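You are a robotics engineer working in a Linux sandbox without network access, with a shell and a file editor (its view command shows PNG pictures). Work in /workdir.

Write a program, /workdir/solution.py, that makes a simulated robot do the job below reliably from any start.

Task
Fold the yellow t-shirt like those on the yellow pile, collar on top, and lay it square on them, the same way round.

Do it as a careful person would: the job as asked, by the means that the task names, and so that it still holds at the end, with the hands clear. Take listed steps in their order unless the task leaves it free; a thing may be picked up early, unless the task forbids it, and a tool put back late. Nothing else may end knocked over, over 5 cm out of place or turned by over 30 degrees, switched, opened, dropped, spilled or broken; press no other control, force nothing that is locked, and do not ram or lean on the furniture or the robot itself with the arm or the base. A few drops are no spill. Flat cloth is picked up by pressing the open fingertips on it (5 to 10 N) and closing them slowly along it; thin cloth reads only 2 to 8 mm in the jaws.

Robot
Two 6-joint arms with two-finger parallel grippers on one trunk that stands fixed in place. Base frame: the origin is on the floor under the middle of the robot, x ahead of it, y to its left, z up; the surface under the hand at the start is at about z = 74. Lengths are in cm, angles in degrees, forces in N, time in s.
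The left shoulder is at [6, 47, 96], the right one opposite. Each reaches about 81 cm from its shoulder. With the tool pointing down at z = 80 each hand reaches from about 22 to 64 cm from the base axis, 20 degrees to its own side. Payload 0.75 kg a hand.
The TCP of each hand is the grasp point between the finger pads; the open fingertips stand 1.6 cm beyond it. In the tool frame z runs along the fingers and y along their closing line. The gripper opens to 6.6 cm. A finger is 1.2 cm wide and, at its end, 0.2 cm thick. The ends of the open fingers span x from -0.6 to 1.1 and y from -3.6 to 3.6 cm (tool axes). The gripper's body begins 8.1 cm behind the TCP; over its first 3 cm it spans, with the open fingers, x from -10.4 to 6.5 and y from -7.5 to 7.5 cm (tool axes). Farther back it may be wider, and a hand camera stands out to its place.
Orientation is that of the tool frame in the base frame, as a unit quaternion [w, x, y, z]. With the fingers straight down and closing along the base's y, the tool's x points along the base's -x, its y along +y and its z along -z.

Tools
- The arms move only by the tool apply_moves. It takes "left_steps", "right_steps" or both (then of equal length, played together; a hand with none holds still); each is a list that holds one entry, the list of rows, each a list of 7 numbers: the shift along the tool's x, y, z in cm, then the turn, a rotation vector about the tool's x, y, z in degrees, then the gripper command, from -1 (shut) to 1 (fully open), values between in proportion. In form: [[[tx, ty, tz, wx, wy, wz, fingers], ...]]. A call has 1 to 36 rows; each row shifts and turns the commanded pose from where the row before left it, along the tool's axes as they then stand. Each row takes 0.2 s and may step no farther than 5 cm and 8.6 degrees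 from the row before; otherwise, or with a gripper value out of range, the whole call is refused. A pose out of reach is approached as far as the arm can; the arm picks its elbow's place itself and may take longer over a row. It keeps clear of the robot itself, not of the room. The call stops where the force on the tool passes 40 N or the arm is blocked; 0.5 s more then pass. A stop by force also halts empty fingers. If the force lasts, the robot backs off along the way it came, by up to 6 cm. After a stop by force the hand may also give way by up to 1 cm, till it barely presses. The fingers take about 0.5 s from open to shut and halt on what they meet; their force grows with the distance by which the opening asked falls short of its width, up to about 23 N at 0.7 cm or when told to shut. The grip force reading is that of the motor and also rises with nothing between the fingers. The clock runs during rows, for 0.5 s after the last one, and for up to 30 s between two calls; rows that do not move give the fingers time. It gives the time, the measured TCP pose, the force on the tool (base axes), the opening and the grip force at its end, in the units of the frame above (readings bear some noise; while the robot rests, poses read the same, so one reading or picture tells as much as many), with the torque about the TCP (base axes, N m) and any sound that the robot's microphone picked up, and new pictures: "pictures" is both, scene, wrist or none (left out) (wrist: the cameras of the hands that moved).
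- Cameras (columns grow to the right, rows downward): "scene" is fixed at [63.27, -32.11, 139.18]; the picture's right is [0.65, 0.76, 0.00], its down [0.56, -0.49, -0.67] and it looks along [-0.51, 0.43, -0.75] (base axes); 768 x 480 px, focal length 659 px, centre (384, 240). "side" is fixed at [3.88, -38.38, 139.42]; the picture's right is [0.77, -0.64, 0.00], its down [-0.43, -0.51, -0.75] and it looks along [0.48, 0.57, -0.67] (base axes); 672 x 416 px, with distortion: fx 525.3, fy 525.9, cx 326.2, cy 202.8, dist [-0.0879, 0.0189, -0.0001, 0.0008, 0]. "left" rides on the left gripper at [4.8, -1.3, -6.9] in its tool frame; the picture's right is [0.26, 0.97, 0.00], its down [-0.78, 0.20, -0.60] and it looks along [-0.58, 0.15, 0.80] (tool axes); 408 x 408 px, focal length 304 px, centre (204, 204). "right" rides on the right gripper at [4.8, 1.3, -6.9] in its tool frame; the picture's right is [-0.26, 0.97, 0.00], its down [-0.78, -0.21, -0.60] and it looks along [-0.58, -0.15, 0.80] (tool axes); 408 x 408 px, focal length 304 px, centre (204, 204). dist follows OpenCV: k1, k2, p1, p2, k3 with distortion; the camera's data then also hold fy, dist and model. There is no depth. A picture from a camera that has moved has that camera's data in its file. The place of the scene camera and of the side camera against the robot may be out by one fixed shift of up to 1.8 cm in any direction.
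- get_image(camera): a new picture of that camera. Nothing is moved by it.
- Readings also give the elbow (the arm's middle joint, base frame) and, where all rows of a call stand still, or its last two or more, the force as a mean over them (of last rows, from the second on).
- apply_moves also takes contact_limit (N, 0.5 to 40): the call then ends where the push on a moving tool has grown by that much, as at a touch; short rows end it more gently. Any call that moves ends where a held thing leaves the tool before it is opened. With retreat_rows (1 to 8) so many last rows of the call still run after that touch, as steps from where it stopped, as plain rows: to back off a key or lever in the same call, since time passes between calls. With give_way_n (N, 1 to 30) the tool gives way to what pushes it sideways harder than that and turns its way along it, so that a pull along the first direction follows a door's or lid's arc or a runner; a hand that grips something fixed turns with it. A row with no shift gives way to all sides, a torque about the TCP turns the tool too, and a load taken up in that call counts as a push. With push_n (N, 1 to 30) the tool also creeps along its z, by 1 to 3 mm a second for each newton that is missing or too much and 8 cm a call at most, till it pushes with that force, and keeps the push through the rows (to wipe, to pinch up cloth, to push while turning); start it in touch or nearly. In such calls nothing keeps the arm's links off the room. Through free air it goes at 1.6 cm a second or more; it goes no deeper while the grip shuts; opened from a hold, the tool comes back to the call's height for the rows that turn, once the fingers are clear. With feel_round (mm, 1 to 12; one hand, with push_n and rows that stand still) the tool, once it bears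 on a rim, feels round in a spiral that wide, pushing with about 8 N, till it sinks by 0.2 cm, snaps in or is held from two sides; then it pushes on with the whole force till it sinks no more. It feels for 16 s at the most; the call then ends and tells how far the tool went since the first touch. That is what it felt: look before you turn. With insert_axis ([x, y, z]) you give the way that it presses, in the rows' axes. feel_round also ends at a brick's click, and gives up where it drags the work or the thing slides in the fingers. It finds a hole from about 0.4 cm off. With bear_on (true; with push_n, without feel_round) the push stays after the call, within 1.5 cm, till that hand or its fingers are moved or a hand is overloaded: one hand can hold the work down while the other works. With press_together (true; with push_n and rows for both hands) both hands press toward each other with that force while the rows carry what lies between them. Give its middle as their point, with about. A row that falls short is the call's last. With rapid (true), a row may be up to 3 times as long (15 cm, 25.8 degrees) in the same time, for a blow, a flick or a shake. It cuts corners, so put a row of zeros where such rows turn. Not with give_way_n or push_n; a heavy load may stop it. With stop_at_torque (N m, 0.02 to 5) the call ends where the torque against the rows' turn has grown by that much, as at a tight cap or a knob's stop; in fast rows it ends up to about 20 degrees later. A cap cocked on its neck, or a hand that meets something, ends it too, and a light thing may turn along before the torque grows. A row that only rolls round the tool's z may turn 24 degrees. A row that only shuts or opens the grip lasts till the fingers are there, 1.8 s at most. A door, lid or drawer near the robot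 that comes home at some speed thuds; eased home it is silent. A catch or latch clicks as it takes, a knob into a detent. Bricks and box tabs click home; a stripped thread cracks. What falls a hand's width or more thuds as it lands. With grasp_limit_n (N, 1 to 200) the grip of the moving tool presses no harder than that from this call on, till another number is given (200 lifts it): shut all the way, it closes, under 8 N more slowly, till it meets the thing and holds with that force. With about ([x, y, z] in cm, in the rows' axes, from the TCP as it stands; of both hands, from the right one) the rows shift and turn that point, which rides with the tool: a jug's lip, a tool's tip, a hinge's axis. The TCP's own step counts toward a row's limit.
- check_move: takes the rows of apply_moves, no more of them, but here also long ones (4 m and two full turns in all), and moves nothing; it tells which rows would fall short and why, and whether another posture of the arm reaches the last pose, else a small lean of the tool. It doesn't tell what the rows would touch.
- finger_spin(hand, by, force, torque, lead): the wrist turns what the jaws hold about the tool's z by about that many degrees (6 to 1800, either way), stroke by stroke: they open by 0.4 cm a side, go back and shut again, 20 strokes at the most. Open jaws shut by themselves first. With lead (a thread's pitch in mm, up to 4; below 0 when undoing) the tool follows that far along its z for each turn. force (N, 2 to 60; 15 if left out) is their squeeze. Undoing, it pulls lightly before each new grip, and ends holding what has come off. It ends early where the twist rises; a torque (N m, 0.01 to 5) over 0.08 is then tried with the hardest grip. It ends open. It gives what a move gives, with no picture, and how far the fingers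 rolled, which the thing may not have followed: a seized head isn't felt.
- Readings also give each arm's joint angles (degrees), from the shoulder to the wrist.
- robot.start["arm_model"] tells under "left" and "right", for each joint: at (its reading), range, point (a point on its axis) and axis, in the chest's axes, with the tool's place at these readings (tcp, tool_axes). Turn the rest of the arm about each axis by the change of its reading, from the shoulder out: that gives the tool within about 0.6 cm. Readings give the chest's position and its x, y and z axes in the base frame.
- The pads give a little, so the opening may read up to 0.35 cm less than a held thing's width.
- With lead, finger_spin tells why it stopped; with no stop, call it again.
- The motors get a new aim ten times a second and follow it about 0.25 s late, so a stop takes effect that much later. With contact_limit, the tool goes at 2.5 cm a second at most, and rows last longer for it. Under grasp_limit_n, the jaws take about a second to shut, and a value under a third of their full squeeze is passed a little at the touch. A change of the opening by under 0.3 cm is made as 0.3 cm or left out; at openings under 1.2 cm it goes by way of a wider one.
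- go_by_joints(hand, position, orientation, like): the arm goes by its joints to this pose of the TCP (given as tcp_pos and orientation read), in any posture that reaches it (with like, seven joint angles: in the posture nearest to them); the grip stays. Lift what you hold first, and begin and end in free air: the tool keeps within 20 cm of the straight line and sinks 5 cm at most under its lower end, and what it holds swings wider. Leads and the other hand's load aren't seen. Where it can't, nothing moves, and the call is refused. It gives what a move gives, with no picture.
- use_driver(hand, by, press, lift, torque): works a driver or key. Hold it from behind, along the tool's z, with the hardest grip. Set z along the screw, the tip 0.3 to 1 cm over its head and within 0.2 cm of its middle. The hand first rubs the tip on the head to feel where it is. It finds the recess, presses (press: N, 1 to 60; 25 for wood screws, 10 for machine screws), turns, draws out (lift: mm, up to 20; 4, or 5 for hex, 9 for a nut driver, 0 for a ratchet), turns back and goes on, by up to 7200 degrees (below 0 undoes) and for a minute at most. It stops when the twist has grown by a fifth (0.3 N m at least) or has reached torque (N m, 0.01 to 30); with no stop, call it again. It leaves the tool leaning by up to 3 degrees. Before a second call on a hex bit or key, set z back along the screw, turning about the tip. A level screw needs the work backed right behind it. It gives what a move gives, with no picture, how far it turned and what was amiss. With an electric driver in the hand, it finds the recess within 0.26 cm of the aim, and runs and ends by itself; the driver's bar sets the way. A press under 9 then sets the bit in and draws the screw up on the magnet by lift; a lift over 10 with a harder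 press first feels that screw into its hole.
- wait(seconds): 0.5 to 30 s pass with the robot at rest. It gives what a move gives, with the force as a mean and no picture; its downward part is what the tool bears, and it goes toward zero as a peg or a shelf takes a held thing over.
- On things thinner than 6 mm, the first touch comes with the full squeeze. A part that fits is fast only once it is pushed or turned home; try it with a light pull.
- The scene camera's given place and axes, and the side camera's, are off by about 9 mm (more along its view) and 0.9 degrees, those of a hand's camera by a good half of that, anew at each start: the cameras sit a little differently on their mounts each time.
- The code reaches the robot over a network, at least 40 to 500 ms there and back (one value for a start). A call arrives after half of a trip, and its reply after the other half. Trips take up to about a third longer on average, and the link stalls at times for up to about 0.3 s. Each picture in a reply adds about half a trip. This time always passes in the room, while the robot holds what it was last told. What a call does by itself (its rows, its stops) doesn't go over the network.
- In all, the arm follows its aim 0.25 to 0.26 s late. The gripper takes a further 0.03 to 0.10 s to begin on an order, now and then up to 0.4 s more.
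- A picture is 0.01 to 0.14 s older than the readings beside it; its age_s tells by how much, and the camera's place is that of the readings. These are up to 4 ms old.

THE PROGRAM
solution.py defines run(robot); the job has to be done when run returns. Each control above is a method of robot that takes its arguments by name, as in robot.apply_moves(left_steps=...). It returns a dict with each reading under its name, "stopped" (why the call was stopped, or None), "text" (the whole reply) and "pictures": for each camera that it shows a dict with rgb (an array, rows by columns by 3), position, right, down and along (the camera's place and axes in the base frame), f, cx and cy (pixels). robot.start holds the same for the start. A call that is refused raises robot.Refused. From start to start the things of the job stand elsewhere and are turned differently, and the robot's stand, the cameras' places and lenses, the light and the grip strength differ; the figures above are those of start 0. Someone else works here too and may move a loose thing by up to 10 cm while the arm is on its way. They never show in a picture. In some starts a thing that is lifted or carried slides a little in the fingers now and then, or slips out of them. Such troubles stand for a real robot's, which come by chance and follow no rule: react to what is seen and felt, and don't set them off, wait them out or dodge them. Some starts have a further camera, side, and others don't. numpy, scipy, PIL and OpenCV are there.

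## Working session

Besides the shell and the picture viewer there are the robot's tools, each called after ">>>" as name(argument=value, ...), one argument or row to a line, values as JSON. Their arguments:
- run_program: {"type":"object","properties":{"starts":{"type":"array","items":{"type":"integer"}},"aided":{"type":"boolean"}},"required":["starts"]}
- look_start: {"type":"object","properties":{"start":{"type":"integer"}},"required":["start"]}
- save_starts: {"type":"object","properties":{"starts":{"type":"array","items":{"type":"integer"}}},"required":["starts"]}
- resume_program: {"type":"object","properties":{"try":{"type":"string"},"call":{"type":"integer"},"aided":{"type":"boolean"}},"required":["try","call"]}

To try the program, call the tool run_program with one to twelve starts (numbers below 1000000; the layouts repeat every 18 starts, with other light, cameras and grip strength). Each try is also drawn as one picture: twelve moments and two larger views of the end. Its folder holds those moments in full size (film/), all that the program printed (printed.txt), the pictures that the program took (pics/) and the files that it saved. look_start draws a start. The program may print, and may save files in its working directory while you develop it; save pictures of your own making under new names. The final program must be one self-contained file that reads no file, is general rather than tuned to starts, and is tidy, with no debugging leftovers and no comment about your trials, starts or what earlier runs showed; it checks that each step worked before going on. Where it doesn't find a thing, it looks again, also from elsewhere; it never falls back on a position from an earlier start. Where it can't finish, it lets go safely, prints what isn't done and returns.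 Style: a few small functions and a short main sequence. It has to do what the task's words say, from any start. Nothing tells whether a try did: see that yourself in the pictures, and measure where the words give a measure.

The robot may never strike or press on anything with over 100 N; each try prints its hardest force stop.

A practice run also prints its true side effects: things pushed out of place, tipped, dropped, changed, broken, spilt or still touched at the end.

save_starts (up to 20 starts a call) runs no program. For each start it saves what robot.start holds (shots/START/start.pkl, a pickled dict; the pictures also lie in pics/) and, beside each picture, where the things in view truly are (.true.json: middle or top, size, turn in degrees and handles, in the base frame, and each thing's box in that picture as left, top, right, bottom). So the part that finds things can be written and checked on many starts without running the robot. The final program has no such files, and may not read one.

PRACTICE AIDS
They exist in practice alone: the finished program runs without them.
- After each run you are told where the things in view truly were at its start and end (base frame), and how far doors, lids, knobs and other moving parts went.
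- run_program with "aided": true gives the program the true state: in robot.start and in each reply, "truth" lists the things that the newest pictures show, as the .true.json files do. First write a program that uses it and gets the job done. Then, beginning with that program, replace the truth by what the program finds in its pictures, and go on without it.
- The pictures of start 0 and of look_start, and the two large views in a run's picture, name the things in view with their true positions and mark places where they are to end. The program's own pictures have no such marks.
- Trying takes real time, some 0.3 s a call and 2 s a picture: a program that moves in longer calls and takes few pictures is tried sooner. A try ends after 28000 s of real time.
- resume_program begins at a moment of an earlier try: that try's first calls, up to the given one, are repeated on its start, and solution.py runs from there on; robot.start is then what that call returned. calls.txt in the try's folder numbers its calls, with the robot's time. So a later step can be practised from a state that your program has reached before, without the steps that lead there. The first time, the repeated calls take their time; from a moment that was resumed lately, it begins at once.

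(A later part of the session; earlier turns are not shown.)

>>> run_program(
  starts=[8,14,9,15,7,2,5],
  aided=true,
)

```text
start 8: the program ran to its end; ended at 104 s after 42 calls; force stops 0; side effects: none; picture: runs/007_start8/film.png
truly, at the start (base frame, cm): yellow t-shirt middle [41.7, 2.0, 74.2], its own corners (two of the hem, then the upper outer ends) [[65.7, -13.5, 74.2], [63.9, 19.8, 74.2], [28.9, 26.6, 74.3], [31.5, -23.8, 74.3]], the middle of its top edge [21.4, 0.9, 74.2], 100% lying open; letter cube middle [26.1, 37.8, 75.6], turned -86.0 degrees; round bead middle [30.5, 40.2, 75.7], turned -74.0 degrees; letter cube middle [26.1, 42.6, 75.6], turned -90.0 degrees
truly, at the end (base frame, cm): yellow t-shirt middle [40.2, -41.1, 80.1], its own corners (two of the hem, then the upper outer ends) [[46.5, -42.2, 78.3], [46.9, -45.8, 79.6], [46.2, -47.5, 79.5], [52.8, -39.4, 77.6]], the middle of its top edge [43.4, -49.7, 78.7], 25% lying open; folded yellow t-shirt middle [39.8, -42.4, 77.1], turned -120.0 degrees; folded yellow t-shirt middle [39.1, -42.6, 75.0], turned -122.0 degrees; beadable pen middle [40.8, 45.0, 83.0], turned -90.0 degrees; letter cube middle [26.1, 37.8, 75.6], turned -86.0 degrees; round bead middle [30.5, 40.2, 75.7], turned -74.0 degrees; letter cube middle [26.1, 42.6, 75.6], turned -90.0 degrees; end ball middle [30.5, 45.0, 75.7], turned -90.0 degrees; pin board middle [28.3, 45.0, 74.7], turned -90.0 degrees; letter cube middle [26.1, 47.4, 75.6], turned -94.0 degrees; round bead middle [30.5, 49.8, 75.7], turned -82.0 degrees; letter cube middle [26.1, 52.2, 75.6], turned -98.0 degrees

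start 14: the program ran to its end; ended at 91 s after 42 calls; force stops 1, the hardest at 40 N; side effects: none; picture: runs/007_start14/film.png
truly, at the start (base frame, cm): yellow t-shirt middle [41.7, 2.0, 74.2], its own corners (two of the hem, then the upper outer ends) [[65.7, -13.5, 74.2], [63.9, 19.8, 74.2], [28.9, 26.6, 74.3], [31.5, -23.8, 74.3]], the middle of its top edge [21.4, 0.9, 74.2], 100% lying open; letter cube middle [26.1, 37.8, 75.6], turned -86.0 degrees; round bead middle [30.5, 40.2, 75.7], turned -74.0 degrees; beadable pen middle [40.8, 45.0, 83.0], turned -90.0 degrees; letter cube middle [26.1, 42.6, 75.6], turned -90.0 degrees; end ball middle [30.5, 45.0, 75.7], turned -90.0 degrees; pin board middle [28.3, 45.0, 74.7], turned -90.0 degrees; letter cube middle [26.1, 47.4, 75.6], turned -94.0 degrees; round bead middle [30.5, 49.8, 75.7], turned -82.0 degrees; letter cube middle [26.1, 52.2, 75.6], turned -98.0 degrees; folded yellow t-shirt middle [37.1, -38.7, 77.1], turned -88.0 degrees
truly, at the end (base frame, cm): yellow t-shirt middle [41.1, 3.0, 74.9], its own corners (two of the hem, then the upper outer ends) [[38.8, -20.0, 74.2], [45.9, -18.6, 75.0], [40.2, 14.3, 74.1], [38.4, 13.7, 74.9]], the middle of its top edge [40.0, 22.5, 74.2], 54% lying open; folded yellow t-shirt middle [36.0, -38.7, 77.1], turned -88.0 degrees; folded yellow t-shirt middle [36.2, -39.4, 75.0], turned -90.0 degrees; beadable pen middle [40.8, 45.0, 83.0], turned -90.0 degrees; round bead middle [30.5, 40.2, 75.7], turned -74.0 degrees; letter cube middle [26.1, 37.8, 75.6], turned -86.0 degrees; letter cube middle [26.1, 42.6, 75.6], turned -90.0 degrees; end ball middle [30.5, 45.0, 75.7], turned -90.0 degrees; pin board middle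 [28.3, 45.0, 74.7], turned -90.0 degrees; letter cube middle [26.1, 47.4, 75.6], turned -94.0 degrees; round bead middle [30.5, 49.8, 75.7], turned -82.0 degrees; letter cube middle [26.1, 52.2, 75.6], turned -98.0 degrees

start 9: the program ran to its end; ended at 101 s after 42 calls; force stops 0; side effects: none; picture: runs/007_start9/film.png
truly, at the start (base frame, cm): yellow t-shirt middle [41.7, 2.0, 74.2], its own corners (two of the hem, then the upper outer ends) [[65.7, -13.5, 74.2], [63.9, 19.8, 74.2], [28.9, 26.6, 74.3], [31.5, -23.8, 74.3]], the middle of its top edge [21.4, 0.9, 74.2], 100% lying open; letter cube middle [26.1, 37.8, 75.6], turned -86.0 degrees; round bead middle [30.5, 40.2, 75.7], turned -74.0 degrees; beadable pen middle [40.8, 45.0, 83.0], turned -90.0 degrees; letter cube middle [26.1, 42.6, 75.6], turned -90.0 degrees; end ball middle [30.5, 45.0, 75.7], turned -90.0 degrees; folded yellow t-shirt middle [44.9, -42.2, 77.1], turned -114.0 degrees; pin board middle [28.3, 45.0, 74.7], turned -90.0 degrees; folded yellow t-shirt middle [44.3, -42.4, 75.0], turned -117.0 degrees; letter cube middle [26.1, 47.4, 75.6], turned -94.0 degrees; round bead middle [30.5, 49.8, 75.7], turned -82.0 degrees; letter cube middle [26.1, 52.2, 75.6], turned -98.0 degrees
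truly, at the end (base frame, cm): yellow t-shirt middle [47.6, -44.0, 79.9], its own corners (two of the hem, then the upper outer ends) [[51.7, -40.4, 78.3], [49.7, -43.8, 78.3], [54.4, -50.0, 75.3], [57.9, -39.5, 74.8]], the middle of its top edge [53.7, -49.6, 79.7], 25% lying open; folded yellow t-shirt middle [44.9, -42.2, 77.1], turned -114.0 degrees; folded yellow t-shirt middle [44.3, -42.4, 75.0], turned -117.0 degrees; beadable pen middle [40.8, 45.0, 83.0], turned -90.0 degrees; letter cube middle [26.1, 37.8, 75.6], turned -86.0 degrees; round bead middle [30.5, 40.2, 75.7], turned -74.0 degrees; letter cube middle [26.1, 42.6, 75.6], turned -90.0 degrees; end ball middle [30.5, 45.0, 75.7], turned -90.0 degrees; pin board middle [28.3, 45.0, 74.7], turned -90.0 degrees; letter cube middle [26.1, 47.4, 75.6], turned -94.0 degrees; round bead middle [30.5, 49.8, 75.7], turned -82.0 degrees; letter cube middle [26.1, 52.2, 75.6], turned -98.0 degrees

start 15: the program ran to its end; ended at 89 s after 42 calls; force stops 0; side effects: none; picture: runs/007_start15/film.png
truly, at the start (base frame, cm): yellow t-shirt middle [41.7, 2.0, 74.2], its own corners (two of the hem, then the upper outer ends) [[65.7, -13.4, 74.2], [63.9, 19.8, 74.2], [28.9, 26.6, 74.3], [31.5, -23.8, 74.3]], the middle of its top edge [21.4, 0.9, 74.2], 100% lying open; letter cube middle [26.1, 37.8, 75.6], turned -86.0 degrees; round bead middle [30.5, 40.2, 75.7], turned -74.0 degrees; letter cube middle [26.1, 42.6, 75.6], turned -90.0 degrees; end ball middle [30.5, 45.0, 75.7], turned -90.0 degrees; pin board middle [28.3, 45.0, 74.7], turned -90.0 degrees; letter cube middle [26.1, 47.4, 75.6], turned -94.0 degrees
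truly, at the end (base frame, cm): yellow t-shirt middle [41.5, 3.8, 75.0], its own corners (two of the hem, then the upper outer ends) [[38.3, -18.4, 75.3], [44.1, -19.0, 74.2], [41.9, 15.0, 74.1], [39.5, 13.1, 74.1]], the middle of its top edge [43.1, 23.5, 74.2], 54% lying open; folded yellow t-shirt middle [51.7, -41.6, 77.1], turned -113.0 degrees; folded yellow t-shirt middle [51.2, -41.9, 75.0], turned -115.0 degrees; round bead middle [30.5, 40.2, 75.7], turned -74.0 degrees; letter cube middle [26.1, 37.8, 75.6], turned -86.0 degrees; letter cube middle [26.1, 42.6, 75.6], turned -90.0 degrees; end ball middle [30.5, 45.0, 75.7], turned -90.0 degrees; pin board middle [28.3, 45.0, 74.7], turned -90.0 degrees; letter cube middle [26.1, 47.4, 75.6], turned -94.0 degrees; round bead middle [30.5, 49.8, 75.7], turned -82.0 degrees; letter cube middle [26.1, 52.2, 75.6], turned -98.0 degrees

start 7: the program ran to its end; ended at 79 s after 42 calls; force stops 0; side effects: none; picture: runs/007_start7/film.png
truly, at the start (base frame, cm): yellow t-shirt middle [41.7, 2.0, 74.2], its own corners (two of the hem, then the upper outer ends) [[65.7, -13.5, 74.2], [63.9, 19.8, 74.2], [28.9, 26.6, 74.3], [31.5, -23.8, 74.3]], the middle of its top edge [21.4, 0.9, 74.2], 100% lying open; beadable pen middle [40.8, 45.0, 83.0], turned -90.0 degrees; end ball middle [30.5, 45.0, 75.7], turned -90.0 degrees; pin board middle [28.3, 45.0, 74.7], turned -90.0 degrees; round bead middle [30.5, 49.8, 75.7], turned -82.0 degrees; leaflet middle [74.2, 41.5, 87.3], turned -90.0 degrees; letter cube middle [26.1, 52.2, 75.6], turned -98.0 degrees
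truly, at the end (base frame, cm): yellow t-shirt middle [40.8, 7.0, 75.2], its own corners (two of the hem, then the upper outer ends) [[40.8, -17.1, 74.2], [57.8, -5.0, 74.2], [40.7, 24.7, 74.2], [40.0, 10.4, 74.1]], the middle of its top edge [41.9, 23.5, 75.7], 54% lying open; folded yellow t-shirt middle [46.0, -45.0, 77.1], turned -71.0 degrees; beadable pen middle [40.8, 45.0, 83.0], turned -90.0 degrees; letter cube middle [26.1, 37.8, 75.6], turned -86.0 degrees; round bead middle [30.5, 40.2, 75.7], turned -74.0 degrees; folded yellow t-shirt middle [46.2, -45.5, 75.0], turned -74.0 degrees; letter cube middle [26.1, 42.6, 75.6], turned -90.0 degrees; end ball middle [30.5, 45.0, 75.7], turned -90.0 degrees; pin board middle [28.3, 45.0, 74.7], turned -90.0 degrees; letter cube middle [26.1, 47.4, 75.6], turned -94.0 degrees; round bead middle [30.5, 49.8, 75.7], turned -82.0 degrees; letter cube middle [26.1, 52.2, 75.6], turned -98.0 degrees

start 2: the program ran to its end; ended at 80 s after 42 calls; force stops 0; side effects: none; picture: runs/007_start2/film.png
truly, at the start (base frame, cm): yellow t-shirt middle [41.7, 2.0, 74.2], its own corners (two of the hem, then the upper outer ends) [[65.7, -13.4, 74.2], [63.9, 19.8, 74.2], [28.9, 26.6, 74.3], [31.5, -23.8, 74.3]], the middle of its top edge [21.4, 0.9, 74.2], 100% lying open; letter cube middle [26.1, 37.8, 75.6], turned -86.0 degrees; round bead middle [30.5, 40.2, 75.7], turned -74.0 degrees; beadable pen middle [40.8, 45.0, 83.0], turned -90.0 degrees; folded yellow t-shirt middle [34.1, -44.0, 77.1], turned -75.0 degrees; letter cube middle [26.1, 42.6, 75.6], turned -90.0 degrees; end ball middle [30.5, 45.0, 75.7], turned -90.0 degrees; folded yellow t-shirt middle [34.3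, -44.3, 75.0], turned -77.0 degrees; pin board middle [28.3, 45.0, 74.7], turned -90.0 degrees; letter cube middle [26.1, 47.4, 75.6], turned -94.0 degrees; round bead middle [30.5, 49.8, 75.7], turned -82.0 degrees
truly, at the end (base frame, cm): yellow t-shirt middle [40.8, 3.3, 74.8], its own corners (two of the hem, then the upper outer ends) [[35.8, -19.5, 74.2], [46.4, -19.2, 74.2], [38.3, 14.4, 74.5], [41.3, 12.4, 74.1]], the middle of its top edge [40.6, 23.1, 74.2], 56% lying open; folded yellow t-shirt middle [34.1, -44.0, 77.1], turned -75.0 degrees; folded yellow t-shirt middle [34.3, -44.3, 75.0], turned -77.0 degrees; beadable pen middle [40.8, 45.0, 83.0], turned -90.0 degrees; round bead middle [30.5, 40.2, 75.7], turned -74.0 degrees; letter cube middle [26.1, 37.8, 75.6], turned -86.0 degrees; letter cube middle [26.1, 42.6, 75.6], turned -90.0 degrees; end ball middle [30.5, 45.0, 75.7], turned -90.0 degrees; pin board middle [28.3, 45.0, 74.7], turned -90.0 degrees; letter cube middle [26.1, 47.4, 75.6], turned -94.0 degrees; round bead middle [30.5, 49.8, 75.7], turned -82.0 degrees; letter cube middle [26.1, 52.2, 75.6], turned -98.0 degrees

start 5: the program ran to its end; ended at 108 s after 42 calls; force stops 0; side effects: none; picture: runs/007_start5/film.png
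truly, at the start (base frame, cm): yellow t-shirt middle [41.7, 2.0, 74.2], its own corners (two of the hem, then the upper outer ends) [[65.7, -13.5, 74.2], [63.9, 19.8, 74.2], [28.9, 26.6, 74.3], [31.5, -23.8, 74.3]], the middle of its top edge [21.4, 0.9, 74.2], 100% lying open; letter cube middle [26.1, 37.8, 75.6], turned -86.0 degrees; round bead middle [30.5, 40.2, 75.7], turned -74.0 degrees; beadable pen middle [40.8, 45.0, 83.0], turned -90.0 degrees; letter cube middle [26.1, 42.6, 75.6], turned -90.0 degrees; end ball middle [30.5, 45.0, 75.7], turned -90.0 degrees; pin board middle [28.3, 45.0, 74.7], turned -90.0 degrees; letter cube middle [26.1, 47.4, 75.6], turned -94.0 degrees; round bead middle [30.5, 49.8, 75.7], turned -82.0 degrees; folded yellow t-shirt middle [38.7, -43.3, 77.1], turned -117.0 degrees; letter cube middle [26.1, 52.2, 75.6], turned -98.0 degrees; folded yellow t-shirt middle [38.1, -43.5, 75.0], turned -120.0 degrees
truly, at the end (base frame, cm): yellow t-shirt middle [41.0, 3.5, 74.9], its own corners (two of the hem, then the upper outer ends) [[36.8, -19.2, 74.2], [46.3, -18.9, 74.2], [41.6, 15.4, 74.1], [40.4, 13.6, 74.1]], the middle of its top edge [41.5, 22.9, 74.2], 52% lying open; folded yellow t-shirt middle [38.7, -43.3, 77.1], turned -117.0 degrees; folded yellow t-shirt middle [38.1, -43.5, 75.0], turned -120.0 degrees; beadable pen middle [40.8, 45.0, 83.0], turned -90.0 degrees; round bead middle [30.5, 40.2, 75.7], turned -74.0 degrees; letter cube middle [26.1, 37.8, 75.6], turned -86.0 degrees; letter cube middle [26.1, 42.6, 75.6], turned -90.0 degrees; end ball middle [30.5, 45.0, 75.7], turned -90.0 degrees; pin board middle [28.3, 45.0, 74.7], turned -90.0 degrees; letter cube middle [26.1, 47.4, 75.6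], turned -94.0 degrees; round bead middle [30.5, 49.8, 75.7], turned -82.0 degrees; letter cube middle [26.1, 52.2, 75.6], turned -98.0 degrees
```

View /workdir/runs/007_start8/film.png

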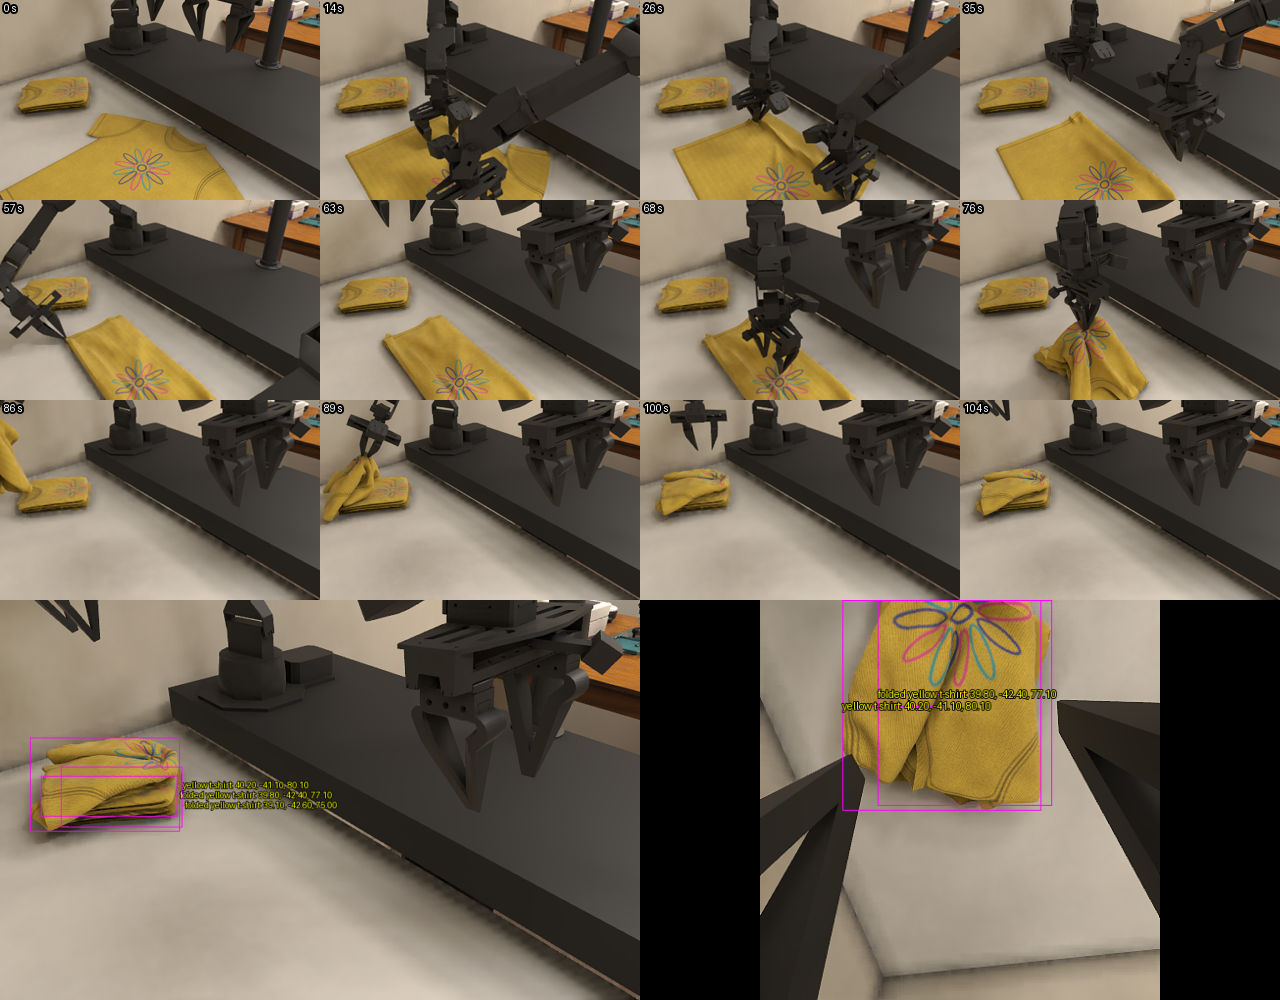

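```bash
cd /workdir && for s in 8 14 15 2; do echo == $s; grep -v truth runs/007_start$s/log.txt | awk '$1>=20' | cut -c1-230 | tail -n 16; done; ls runs/007_start8/pics
```

```text
== 8
LIMIT open left [ 18.2  37.7  52.7  32.1  71.1 -84.2] [ 20.   69.9  58.9  36.4  94.7 -72.8]
 20 turn    t=66.2 w=418 r [ 40.8  -8.3  92.  173.2   0.    0.    1. ] off [ 0.  -0.3  0.2 -0.2  0.1  0.3] F [-3.1 -4.7 -1.3] w 6.6 
LIMIT above right [  48.    35.2   54.9    0.    82.9 -125.2] [  54.5   67.5   60.3    0.    91.6 -118.7]
 21 above   t=68.3 w=420 r [ 40.8   1.7  77.  173.2   0.    0.    1. ] off [-0.   0.2  0.7  0.1 -0.6  0. ] F [0.5 1.  0.8] w 6.6 
LIMIT down right [  54.5   67.5   59.8    0.    80.  -118.7] [  54.5   70.6   59.9    0.    83.6 -118.7]
 22 down    t=70.2 w=430 r [ 40.8   1.7  73.5 173.2   0.    0.    1. ] off [ 0.   0.2  0.9  0.1 -0.6  0. ] F [-4.  -6.3  7.6] w 6.6 
LIMIT pinch right [  54.5   70.5   59.8    0.    80.  -118.7] [  54.5   70.6   59.8    0.    80.  -118.7]
 23 pinch   t=73.4 w=453 r [ 40.8   1.7  73.5 173.2   0.    0.   -1. ] off [ 0.1  0.5  0.9  0.1 -1.1 -0.4] F [2.2 3.9 7.4] w 0.54 
LIMIT lift right [  51.6   45.2   56.9    0.    75.6 -122.5] [  54.5   70.5   60.1    4.9   87.9 -118.7]
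 24 lift    t=75.8 w=472 r [ 40.8  -0.3  88.  173.2  -9.    0.   -1. ] off [-0.1  0.1 -1.3 -0.2  1.5  0.8] F [ 5.1  6.4 -1.1] w 0.54 
 27 lift    t=78.7 w=497 r [ 40.8  -6.3 101.  173.2 -21.    0.   -1. ] off [ 0.   0.2 -0.9  0.   0.7  0.6] F [ 3.9  5.  -0.5] w 0.51 
 30 carry   t=85.8 w=545 r [ 51.9 -49.4 102.   60.  -30.    0.   -1. ] off [-0.2  0.2 -0.5  0.6  1.4  0.2] F [-4.2 -0.3 -2.3] w 0.48 
 33 lay     t=89.1 w=569 r [ 40.7 -42.9  88.5  60.  -30.    0.   -1. ] off [ 0.1 -0.   0.2 -0.4  0.8  0.5] F [2.7 0.2 0. ] w 0.48 
 36 lay     t=92.3 w=594 r [ 31.6 -37.6  79.3  60.  -29.    0.   -1. ] off [ 0.3  0.2  0.6 -0.6  0.1  0.7] F [ 1.8 -0.7  1.7] w 0.48 
 39 open    t=100.4 w=638 r [ 35.6 -37.6  92.   60.    0.    0.    0.2] off [-0.3 -0.2 -0.1  0.1  0.3  0.3] F [-2.7 -0.4 -1.2] w 3.98 
 40 look    t=103.3 w=642 r [ 39.8 -39.4 102.    0.    0.  -15.    1. ] off [-0.3 -0.   0.1  0.6  0.5 -0.5] F [-4.  -1.7 -1.6] w 6.6 
== 14
 20 turn    t=59.4 w=368 r [41.2 -8.1 92.   3.2  0.   0.   1. ] off [-0.2 -0.2  0.3  0.1  0.  -0.6] F [-3.  -3.9 -0.7] w 6.61 
LIMIT above right [47.9 36.4 55.3 -0.  83.9 44.7] [54.3 71.5 60.7  0.  97.2 51.1]
 21 above   t=60.9 w=370 r [41.2  1.9 77.   3.2  0.   0.   1. ] off [-0.2 -0.3  5.4  0.1  0.  -0.3] F [-0.9 -1.8  0.5] w 6.61 ['right hand out of reach, approached as far as the arm can: row 4 (row 4: joint 2 at its end (1 is at t
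LIMIT down right [54.3 71.  60.3  0.  83.3 51.1] [54.3 73.8 60.3  0.  87.1 51.1]
 22 down    t=62.7 w=372 r [41.2  1.9 73.5  3.2  0.   0.   1. ] off [-0.4 -0.7  3.7  0.1 -1.2 -1.2] F [ 5.6  7.3 -1.9] w 6.61 
LIMIT pinch right [54.3 73.8 60.3 -0.  83.3 51.1] [54.3 73.8 60.3  0.  83.4 51.1]
 23 pinch   t=65.5 w=374 r [41.2  1.9 73.5  3.2  0.   0.  -1. ] off [-0.2 -0.4  4.9  0.1 -0.4 -0.5] F [-2.6 -3.4 -0.4] w 0.0 
LIMIT lift right [53.2 59.4 60.2 -0.  83.4 50. ] [54.3 73.8 60.5  0.  96.6 51.1]
 24 lift    t=67.0 w=376 r [41.2 -0.1 88.   3.2  0.   0.  -1. ] off [-0.3  1.5 -5.2  0.1 -0.6 -0.6] F [ 0. -1.  0.] w 0.0 ['right hand out of reach, approached as far as the arm can: row 4 (row 4: joint 2 at its end (1 is at the s
LIMIT lift right [44.9 30.1 56.4 -0.  85.5 41.8] [53.2 59.4 60.2 11.2 96.6 50. ]
 27 lift    t=70.1 w=381 r [ 41.2  -6.1 101.    3.2  15.    0.   -1. ] off [-0.   1.3 -5.3 -0.2 -0.7 -0.8] F [4.9 4.4 0.6] w 0.0 
 30 carry   t=76.3 w=389 r [ 51.1 -38.2 102.  -88.    0.    0.   -1. ] off [-0.5  1.5 -4.5  0.3 -0.1 -0.8] F [-2.7 -0.6 -0.6] w 0.0 
 33 lay     t=79.8 w=393 r [ 38.1 -38.7  88.5 -88.    0.    0.   -1. ] off [-0.2  1.5 -4.7  0.3 -1.  -0.6] F [ 2.5  1.  -0.9] w 0.0 
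 36 lay     t=82.9 w=399 r [ 27.6 -39.   79.3 -88.    0.    0.   -1. ] off [ 3.3  2.  -1.8 -0.1  1.2 -1.3] F [-3.2 -1.8  6.5] w 0.11 ['stops so far: 1, the hardest at 40 N', 'stopped in row 10 (right hand): the force on the tool p
 39 open    t=86.5 w=407 r [ 31.6 -39.   92.  -88.    0.    0.    0.2] off [ 2.8  1.6 -2.4 -0.2  0.2 -1. ] F [ 0.6  0.5 -1.2] w 4.07 ['stops so far: 1, the hardest at 40 N']
 40 look    t=90.3 w=410 r [ 37.1 -35.7 102.    0.    0.  -15.    1. ] off [ 2.8  1.3 -1.6 -0.4  1.3  1.3] F [-2.5 -0.9 -1.6] w 6.57 ['stops so far: 1, the hardest at 40 N']
== 15
 20 turn    t=55.1 w=308 r [ 42.2  -7.3  92.  177.4   0.    0.    1. ] off [-0.  -0.4  0.2 -0.5 -0.1  0.2] F [-4.  -4.5 -0.9] w 6.59 
LIMIT above right [  47.7   39.8   56.5   -0.    86.9 -129.7] [  54.    76.3   62.     0.    97.  -123.4]
 21 above   t=56.6 w=310 r [ 42.2   2.7  77.  177.4   0.    0.    1. ] off [-0.1 -2.   7.   0.1 -0.2  0.1] F [-1.4 -1.9  0.1] w 6.59 ['right hand out of reach, approached as far as the arm can: row 4 (row 4: joint 2 at its end (1 
LIMIT down right [  54.    76.3   61.5   -0.    89.2 -123.4] [  54.    79.5   61.6    0.    92.4 -123.4]
 22 down    t=58.6 w=312 r [ 42.2   2.7  73.5 177.4   0.    0.    1. ] off [-0.1 -1.9  6.3 -0.1  0.4  0.5] F [-1.  -2.2  0.7] w 6.59 
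LIMIT pinch right [  54.    79.5   61.5   -0.    89.2 -123.4] [  54.    79.5   61.5    0.    89.2 -123.4]
 23 pinch   t=61.7 w=315 r [ 42.2   2.7  73.5 177.4   0.    0.   -1. ] off [-0.2 -2.1  5.4 -0.1  0.8  0.6] F [ 5.   6.4 -1.4] w 0.0 
LIMIT lift right [  50.3   48.2   57.8   -0.    75.9 -128.4] [  54.    79.5   61.8    7.4   95.2 -123.4]
 24 lift    t=63.1 w=317 r [ 42.2   0.7  88.  177.4 -12.    0.   -1. ] off [-0.3 -0.2 -4.9 -0.1 12.7  0.7] F [-0.9 -0.5 -1.9] w 0.0 ['right hand out of reach, approached as far as the arm can: row 3 (row 3: joint 2 at its end (1 i
 27 lift    t=66.6 w=322 r [ 42.2  -5.3 101.  177.4 -28.    0.   -1. ] off [-0.2  3.  -4.  -0.1 12.6  0.7] F [4.8 3.9 0.2] w 0.0 
 30 carry   t=74.1 w=331 r [ 64.6 -47.1 102.   67.  -40.    0.   -1. ] off [ -0.4   4.1   5.2   9.9  -2.5 -14.2] F [-6.2 -1.1 -1.7] w 0.0 
 33 lay     t=78.0 w=337 r [ 52.6 -42.   88.5  67.  -40.    0.   -1. ] off [ -0.5   0.6   4.    9.9  -2.  -15.1] F [ 4.1  1.3 -0.9] w 0.0 
 36 lay     t=81.7 w=343 r [ 43.  -37.9  79.3  67.  -40.    0.   -1. ] off [ -0.2  -0.7   4.8   9.   -3.2 -13.6] F [0.7 0.  1.5] w 0.0 
LIMIT open right [ 12.5   5.1  28.  -89.8  31.3 -54.5] [32.7 17.8 45.5  0.  71.  46.2]
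 39 open    t=85.6 w=348 r [ 47.  -37.9  92.   67.    0.    0.    0.2] off [ -0.6   1.6   4.1   0.2  -4.1 -10.8] F [-3.8 -2.3 -0.3] w 4.0 
 40 look    t=88.3 w=351 r [ 51.7 -38.6 102.    0.    0.  -15.    1. ] off [ -1.    3.6   2.3  11.5 -10.9  -0.7] F [-6.7 -2.1 -2.6] w 6.39 ['right hand out of reach, approached as far as the arm can: row 10 (row 10: joint 5 at its
== 2
 20 turn    t=52.2 w=322 r [40.8 -8.  92.   0.7  0.   0.   0.4] off [-0.1 -0.3  0.2  0.   0.1 -0.5] F [-2.7 -3.5 -0.2] w 4.6 
LIMIT above right [48.2 36.  55.2 -0.  83.6 47.6] [54.6 71.5 60.6  0.  97.2 53.9]
 21 above   t=54.2 w=324 r [40.8  2.  77.   0.7  0.   0.   0.4] off [0.2 0.2 0.5 0.1 0.5 0.2] F [ 0.8 -0.3  2.3] w 4.6 
LIMIT down right [54.6 69.9 60.1 -0.  82.3 53.9] [54.6 72.8 60.2  0.  86.  53.9]
 22 down    t=55.8 w=329 r [40.8  2.  73.5  0.7  0.   0.   0.4] off [ 0.1 -0.   1.3  0.1  0.5  0.2] F [ 0.2 -0.2  1.2] w 4.6 ['right hand out of reach, approached as far as the arm can: row 5 (row 5: joint 2 at its end (1 is at th
LIMIT pinch right [54.6 72.8 60.2 -0.  82.3 53.9] [54.6 72.8 60.2  0.  82.3 53.9]
 23 pinch   t=58.5 w=342 r [40.8  2.  73.5  0.7  0.   0.  -1. ] off [ 0.  -0.2  1.   0.1  0.2  0. ] F [-4.3 -6.   0.9] w 0.0 
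LIMIT lift right [52.8 53.4 59.2 -0.  82.3 52.1] [54.6 72.8 60.4  1.8 91.  53.9]
 24 lift    t=60.8 w=347 r [40.8  0.  88.   0.7  3.   0.  -1. ] off [-0.1 -0.2 -0.5 -0.1 -0.8 -0.6] F [6.1 6.7 0.3] w 0.0 
 27 lift    t=63.4 w=352 r [ 40.8  -6.  101.    0.7  15.    0.   -1. ] off [ 0.  -0.1 -0.2 -0.4 -0.3 -0.7] F [4.7 5.2 1.7] w 0.0 
 30 carry   t=67.8 w=358 r [ 47.6 -40.4 102.  -75.   10.    0.   -1. ] off [-0.2 -0.2 -0.3 -0.2 -0.7 -1.3] F [-0.2  0.6 -1.9] w 0.0 
 33 lay     t=70.8 w=362 r [ 35.1 -43.7  88.5 -75.   10.    0.   -1. ] off [-0.1  0.1  0.4 -0.2 -0.1 -1.3] F [ 2.5  0.5 -0.7] w 0.0 
 36 lay     t=73.8 w=367 r [ 24.9 -46.5  79.3 -75.    6.    0.   -1. ] off [ 0.2  0.3  0.7 -0.   1.1 -1.1] F [0.3 1.  1.7] w 0.0 
 39 open    t=76.8 w=371 r [ 28.9 -46.5  92.  -75.    0.    0.    0.2] off [-0.4 -0.   0.3 -0.3  0.8 -1.2] F [-2.1  0.6 -0.6] w 4.0 
 40 look    t=80.0 w=374 r [ 34.1 -41.  102.    0.    0.  -15.    1. ] off [-0.4 -0.4  0.5 -0.5  1.1  0. ] F [-3.3  0.  -1.4] w 6.4 
000_left.json
000_left.png
000_right.json
000_right.png
000_scene.json
000_scene.png
000_side.json
000_side.png
007_scene.json
007_scene.png
015_scene.json
015_scene.png
023_left.json
023_left.png
023_right.json
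023_right.png
025_scene.json
025_scene.png
026_side.json
026_side.png
033_right.json
033_right.png
034_scene.json
034_scene.png
035_side.json
035_side.png
036_right.json
036_right.png
037_scene.json
037_scene.png
038_side.json
038_side.png
039_right.json
039_right.png
041_scene.json
041_scene.png
042_side.json
042_side.png
044_scene.json
044_scene.png
045_side.json
045_side.png
046_right.json
046_right.png
047_scene.json
047_scene.png
048_side.json
048_side.png
051_right.json
051_right.png
052_scene.json
052_scene.png
053_side.json
053_side.png
```

```bash
cd /workdir && python3 dev/m.py /tmp/a.png 300 3 runs/007_start8/pics/{025,034,037,044,047,052}_scene.png runs/007_start9/pics/{025,034,037,041,044,052}_scene.png; cat dev/m.py
```

```text
import sys,cv2,numpy as np,os
# usage: m.py out height ncols files...
out,H,nc=sys.argv[1],int(sys.argv[2]),int(sys.argv[3]); ims=[]
for f in sys.argv[4:]:
    im=cv2.imread(f)
    if im is None: continue
    im=cv2.resize(im,(int(im.shape[1]*H/im.shape[0]),H),interpolation=cv2.INTER_AREA if H<im.shape[0] else cv2.INTER_CUBIC)
    cv2.putText(im,os.path.basename(f)[:-4],(3,14),0,.5,(0,0,255),1); ims.append(im)
rows=[np.hstack(ims[i:i+nc]) for i in range(0,len(ims),nc)]; W=max(r.shape[1] for r in rows)
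cv2.imwrite(out,np.vstack([np.pad(r,((0,0),(0,W-r.shape[1]),(0,0))) for r in rows]))[ WARN:0@0.059] global loadsave.cpp:275 findDecoder imread_('runs/007_start9/pics/025_scene.png'): can't open/read file: check file path/integrity
[ WARN:0@0.059] global loadsave.cpp:275 findDecoder imread_('runs/007_start9/pics/034_scene.png'): can't open/read file: check file path/integrity
[ WARN:0@0.059] global loadsave.cpp:275 findDecoder imread_('runs/007_start9/pics/037_scene.png'): can't open/read file: check file path/integrity
[ WARN:0@0.059] global loadsave.cpp:275 findDecoder imread_('runs/007_start9/pics/041_scene.png'): can't open/read file: check file path/integrity
[ WARN:0@0.059] global loadsave.cpp:275 findDecoder imread_('runs/007_start9/pics/044_scene.png'): can't open/read file: check file path/integrity
[ WARN:0@0.059] global loadsave.cpp:275 findDecoder imread_('runs/007_start9/pics/052_scene.png'): can't open/read file: check file path/integrity
```

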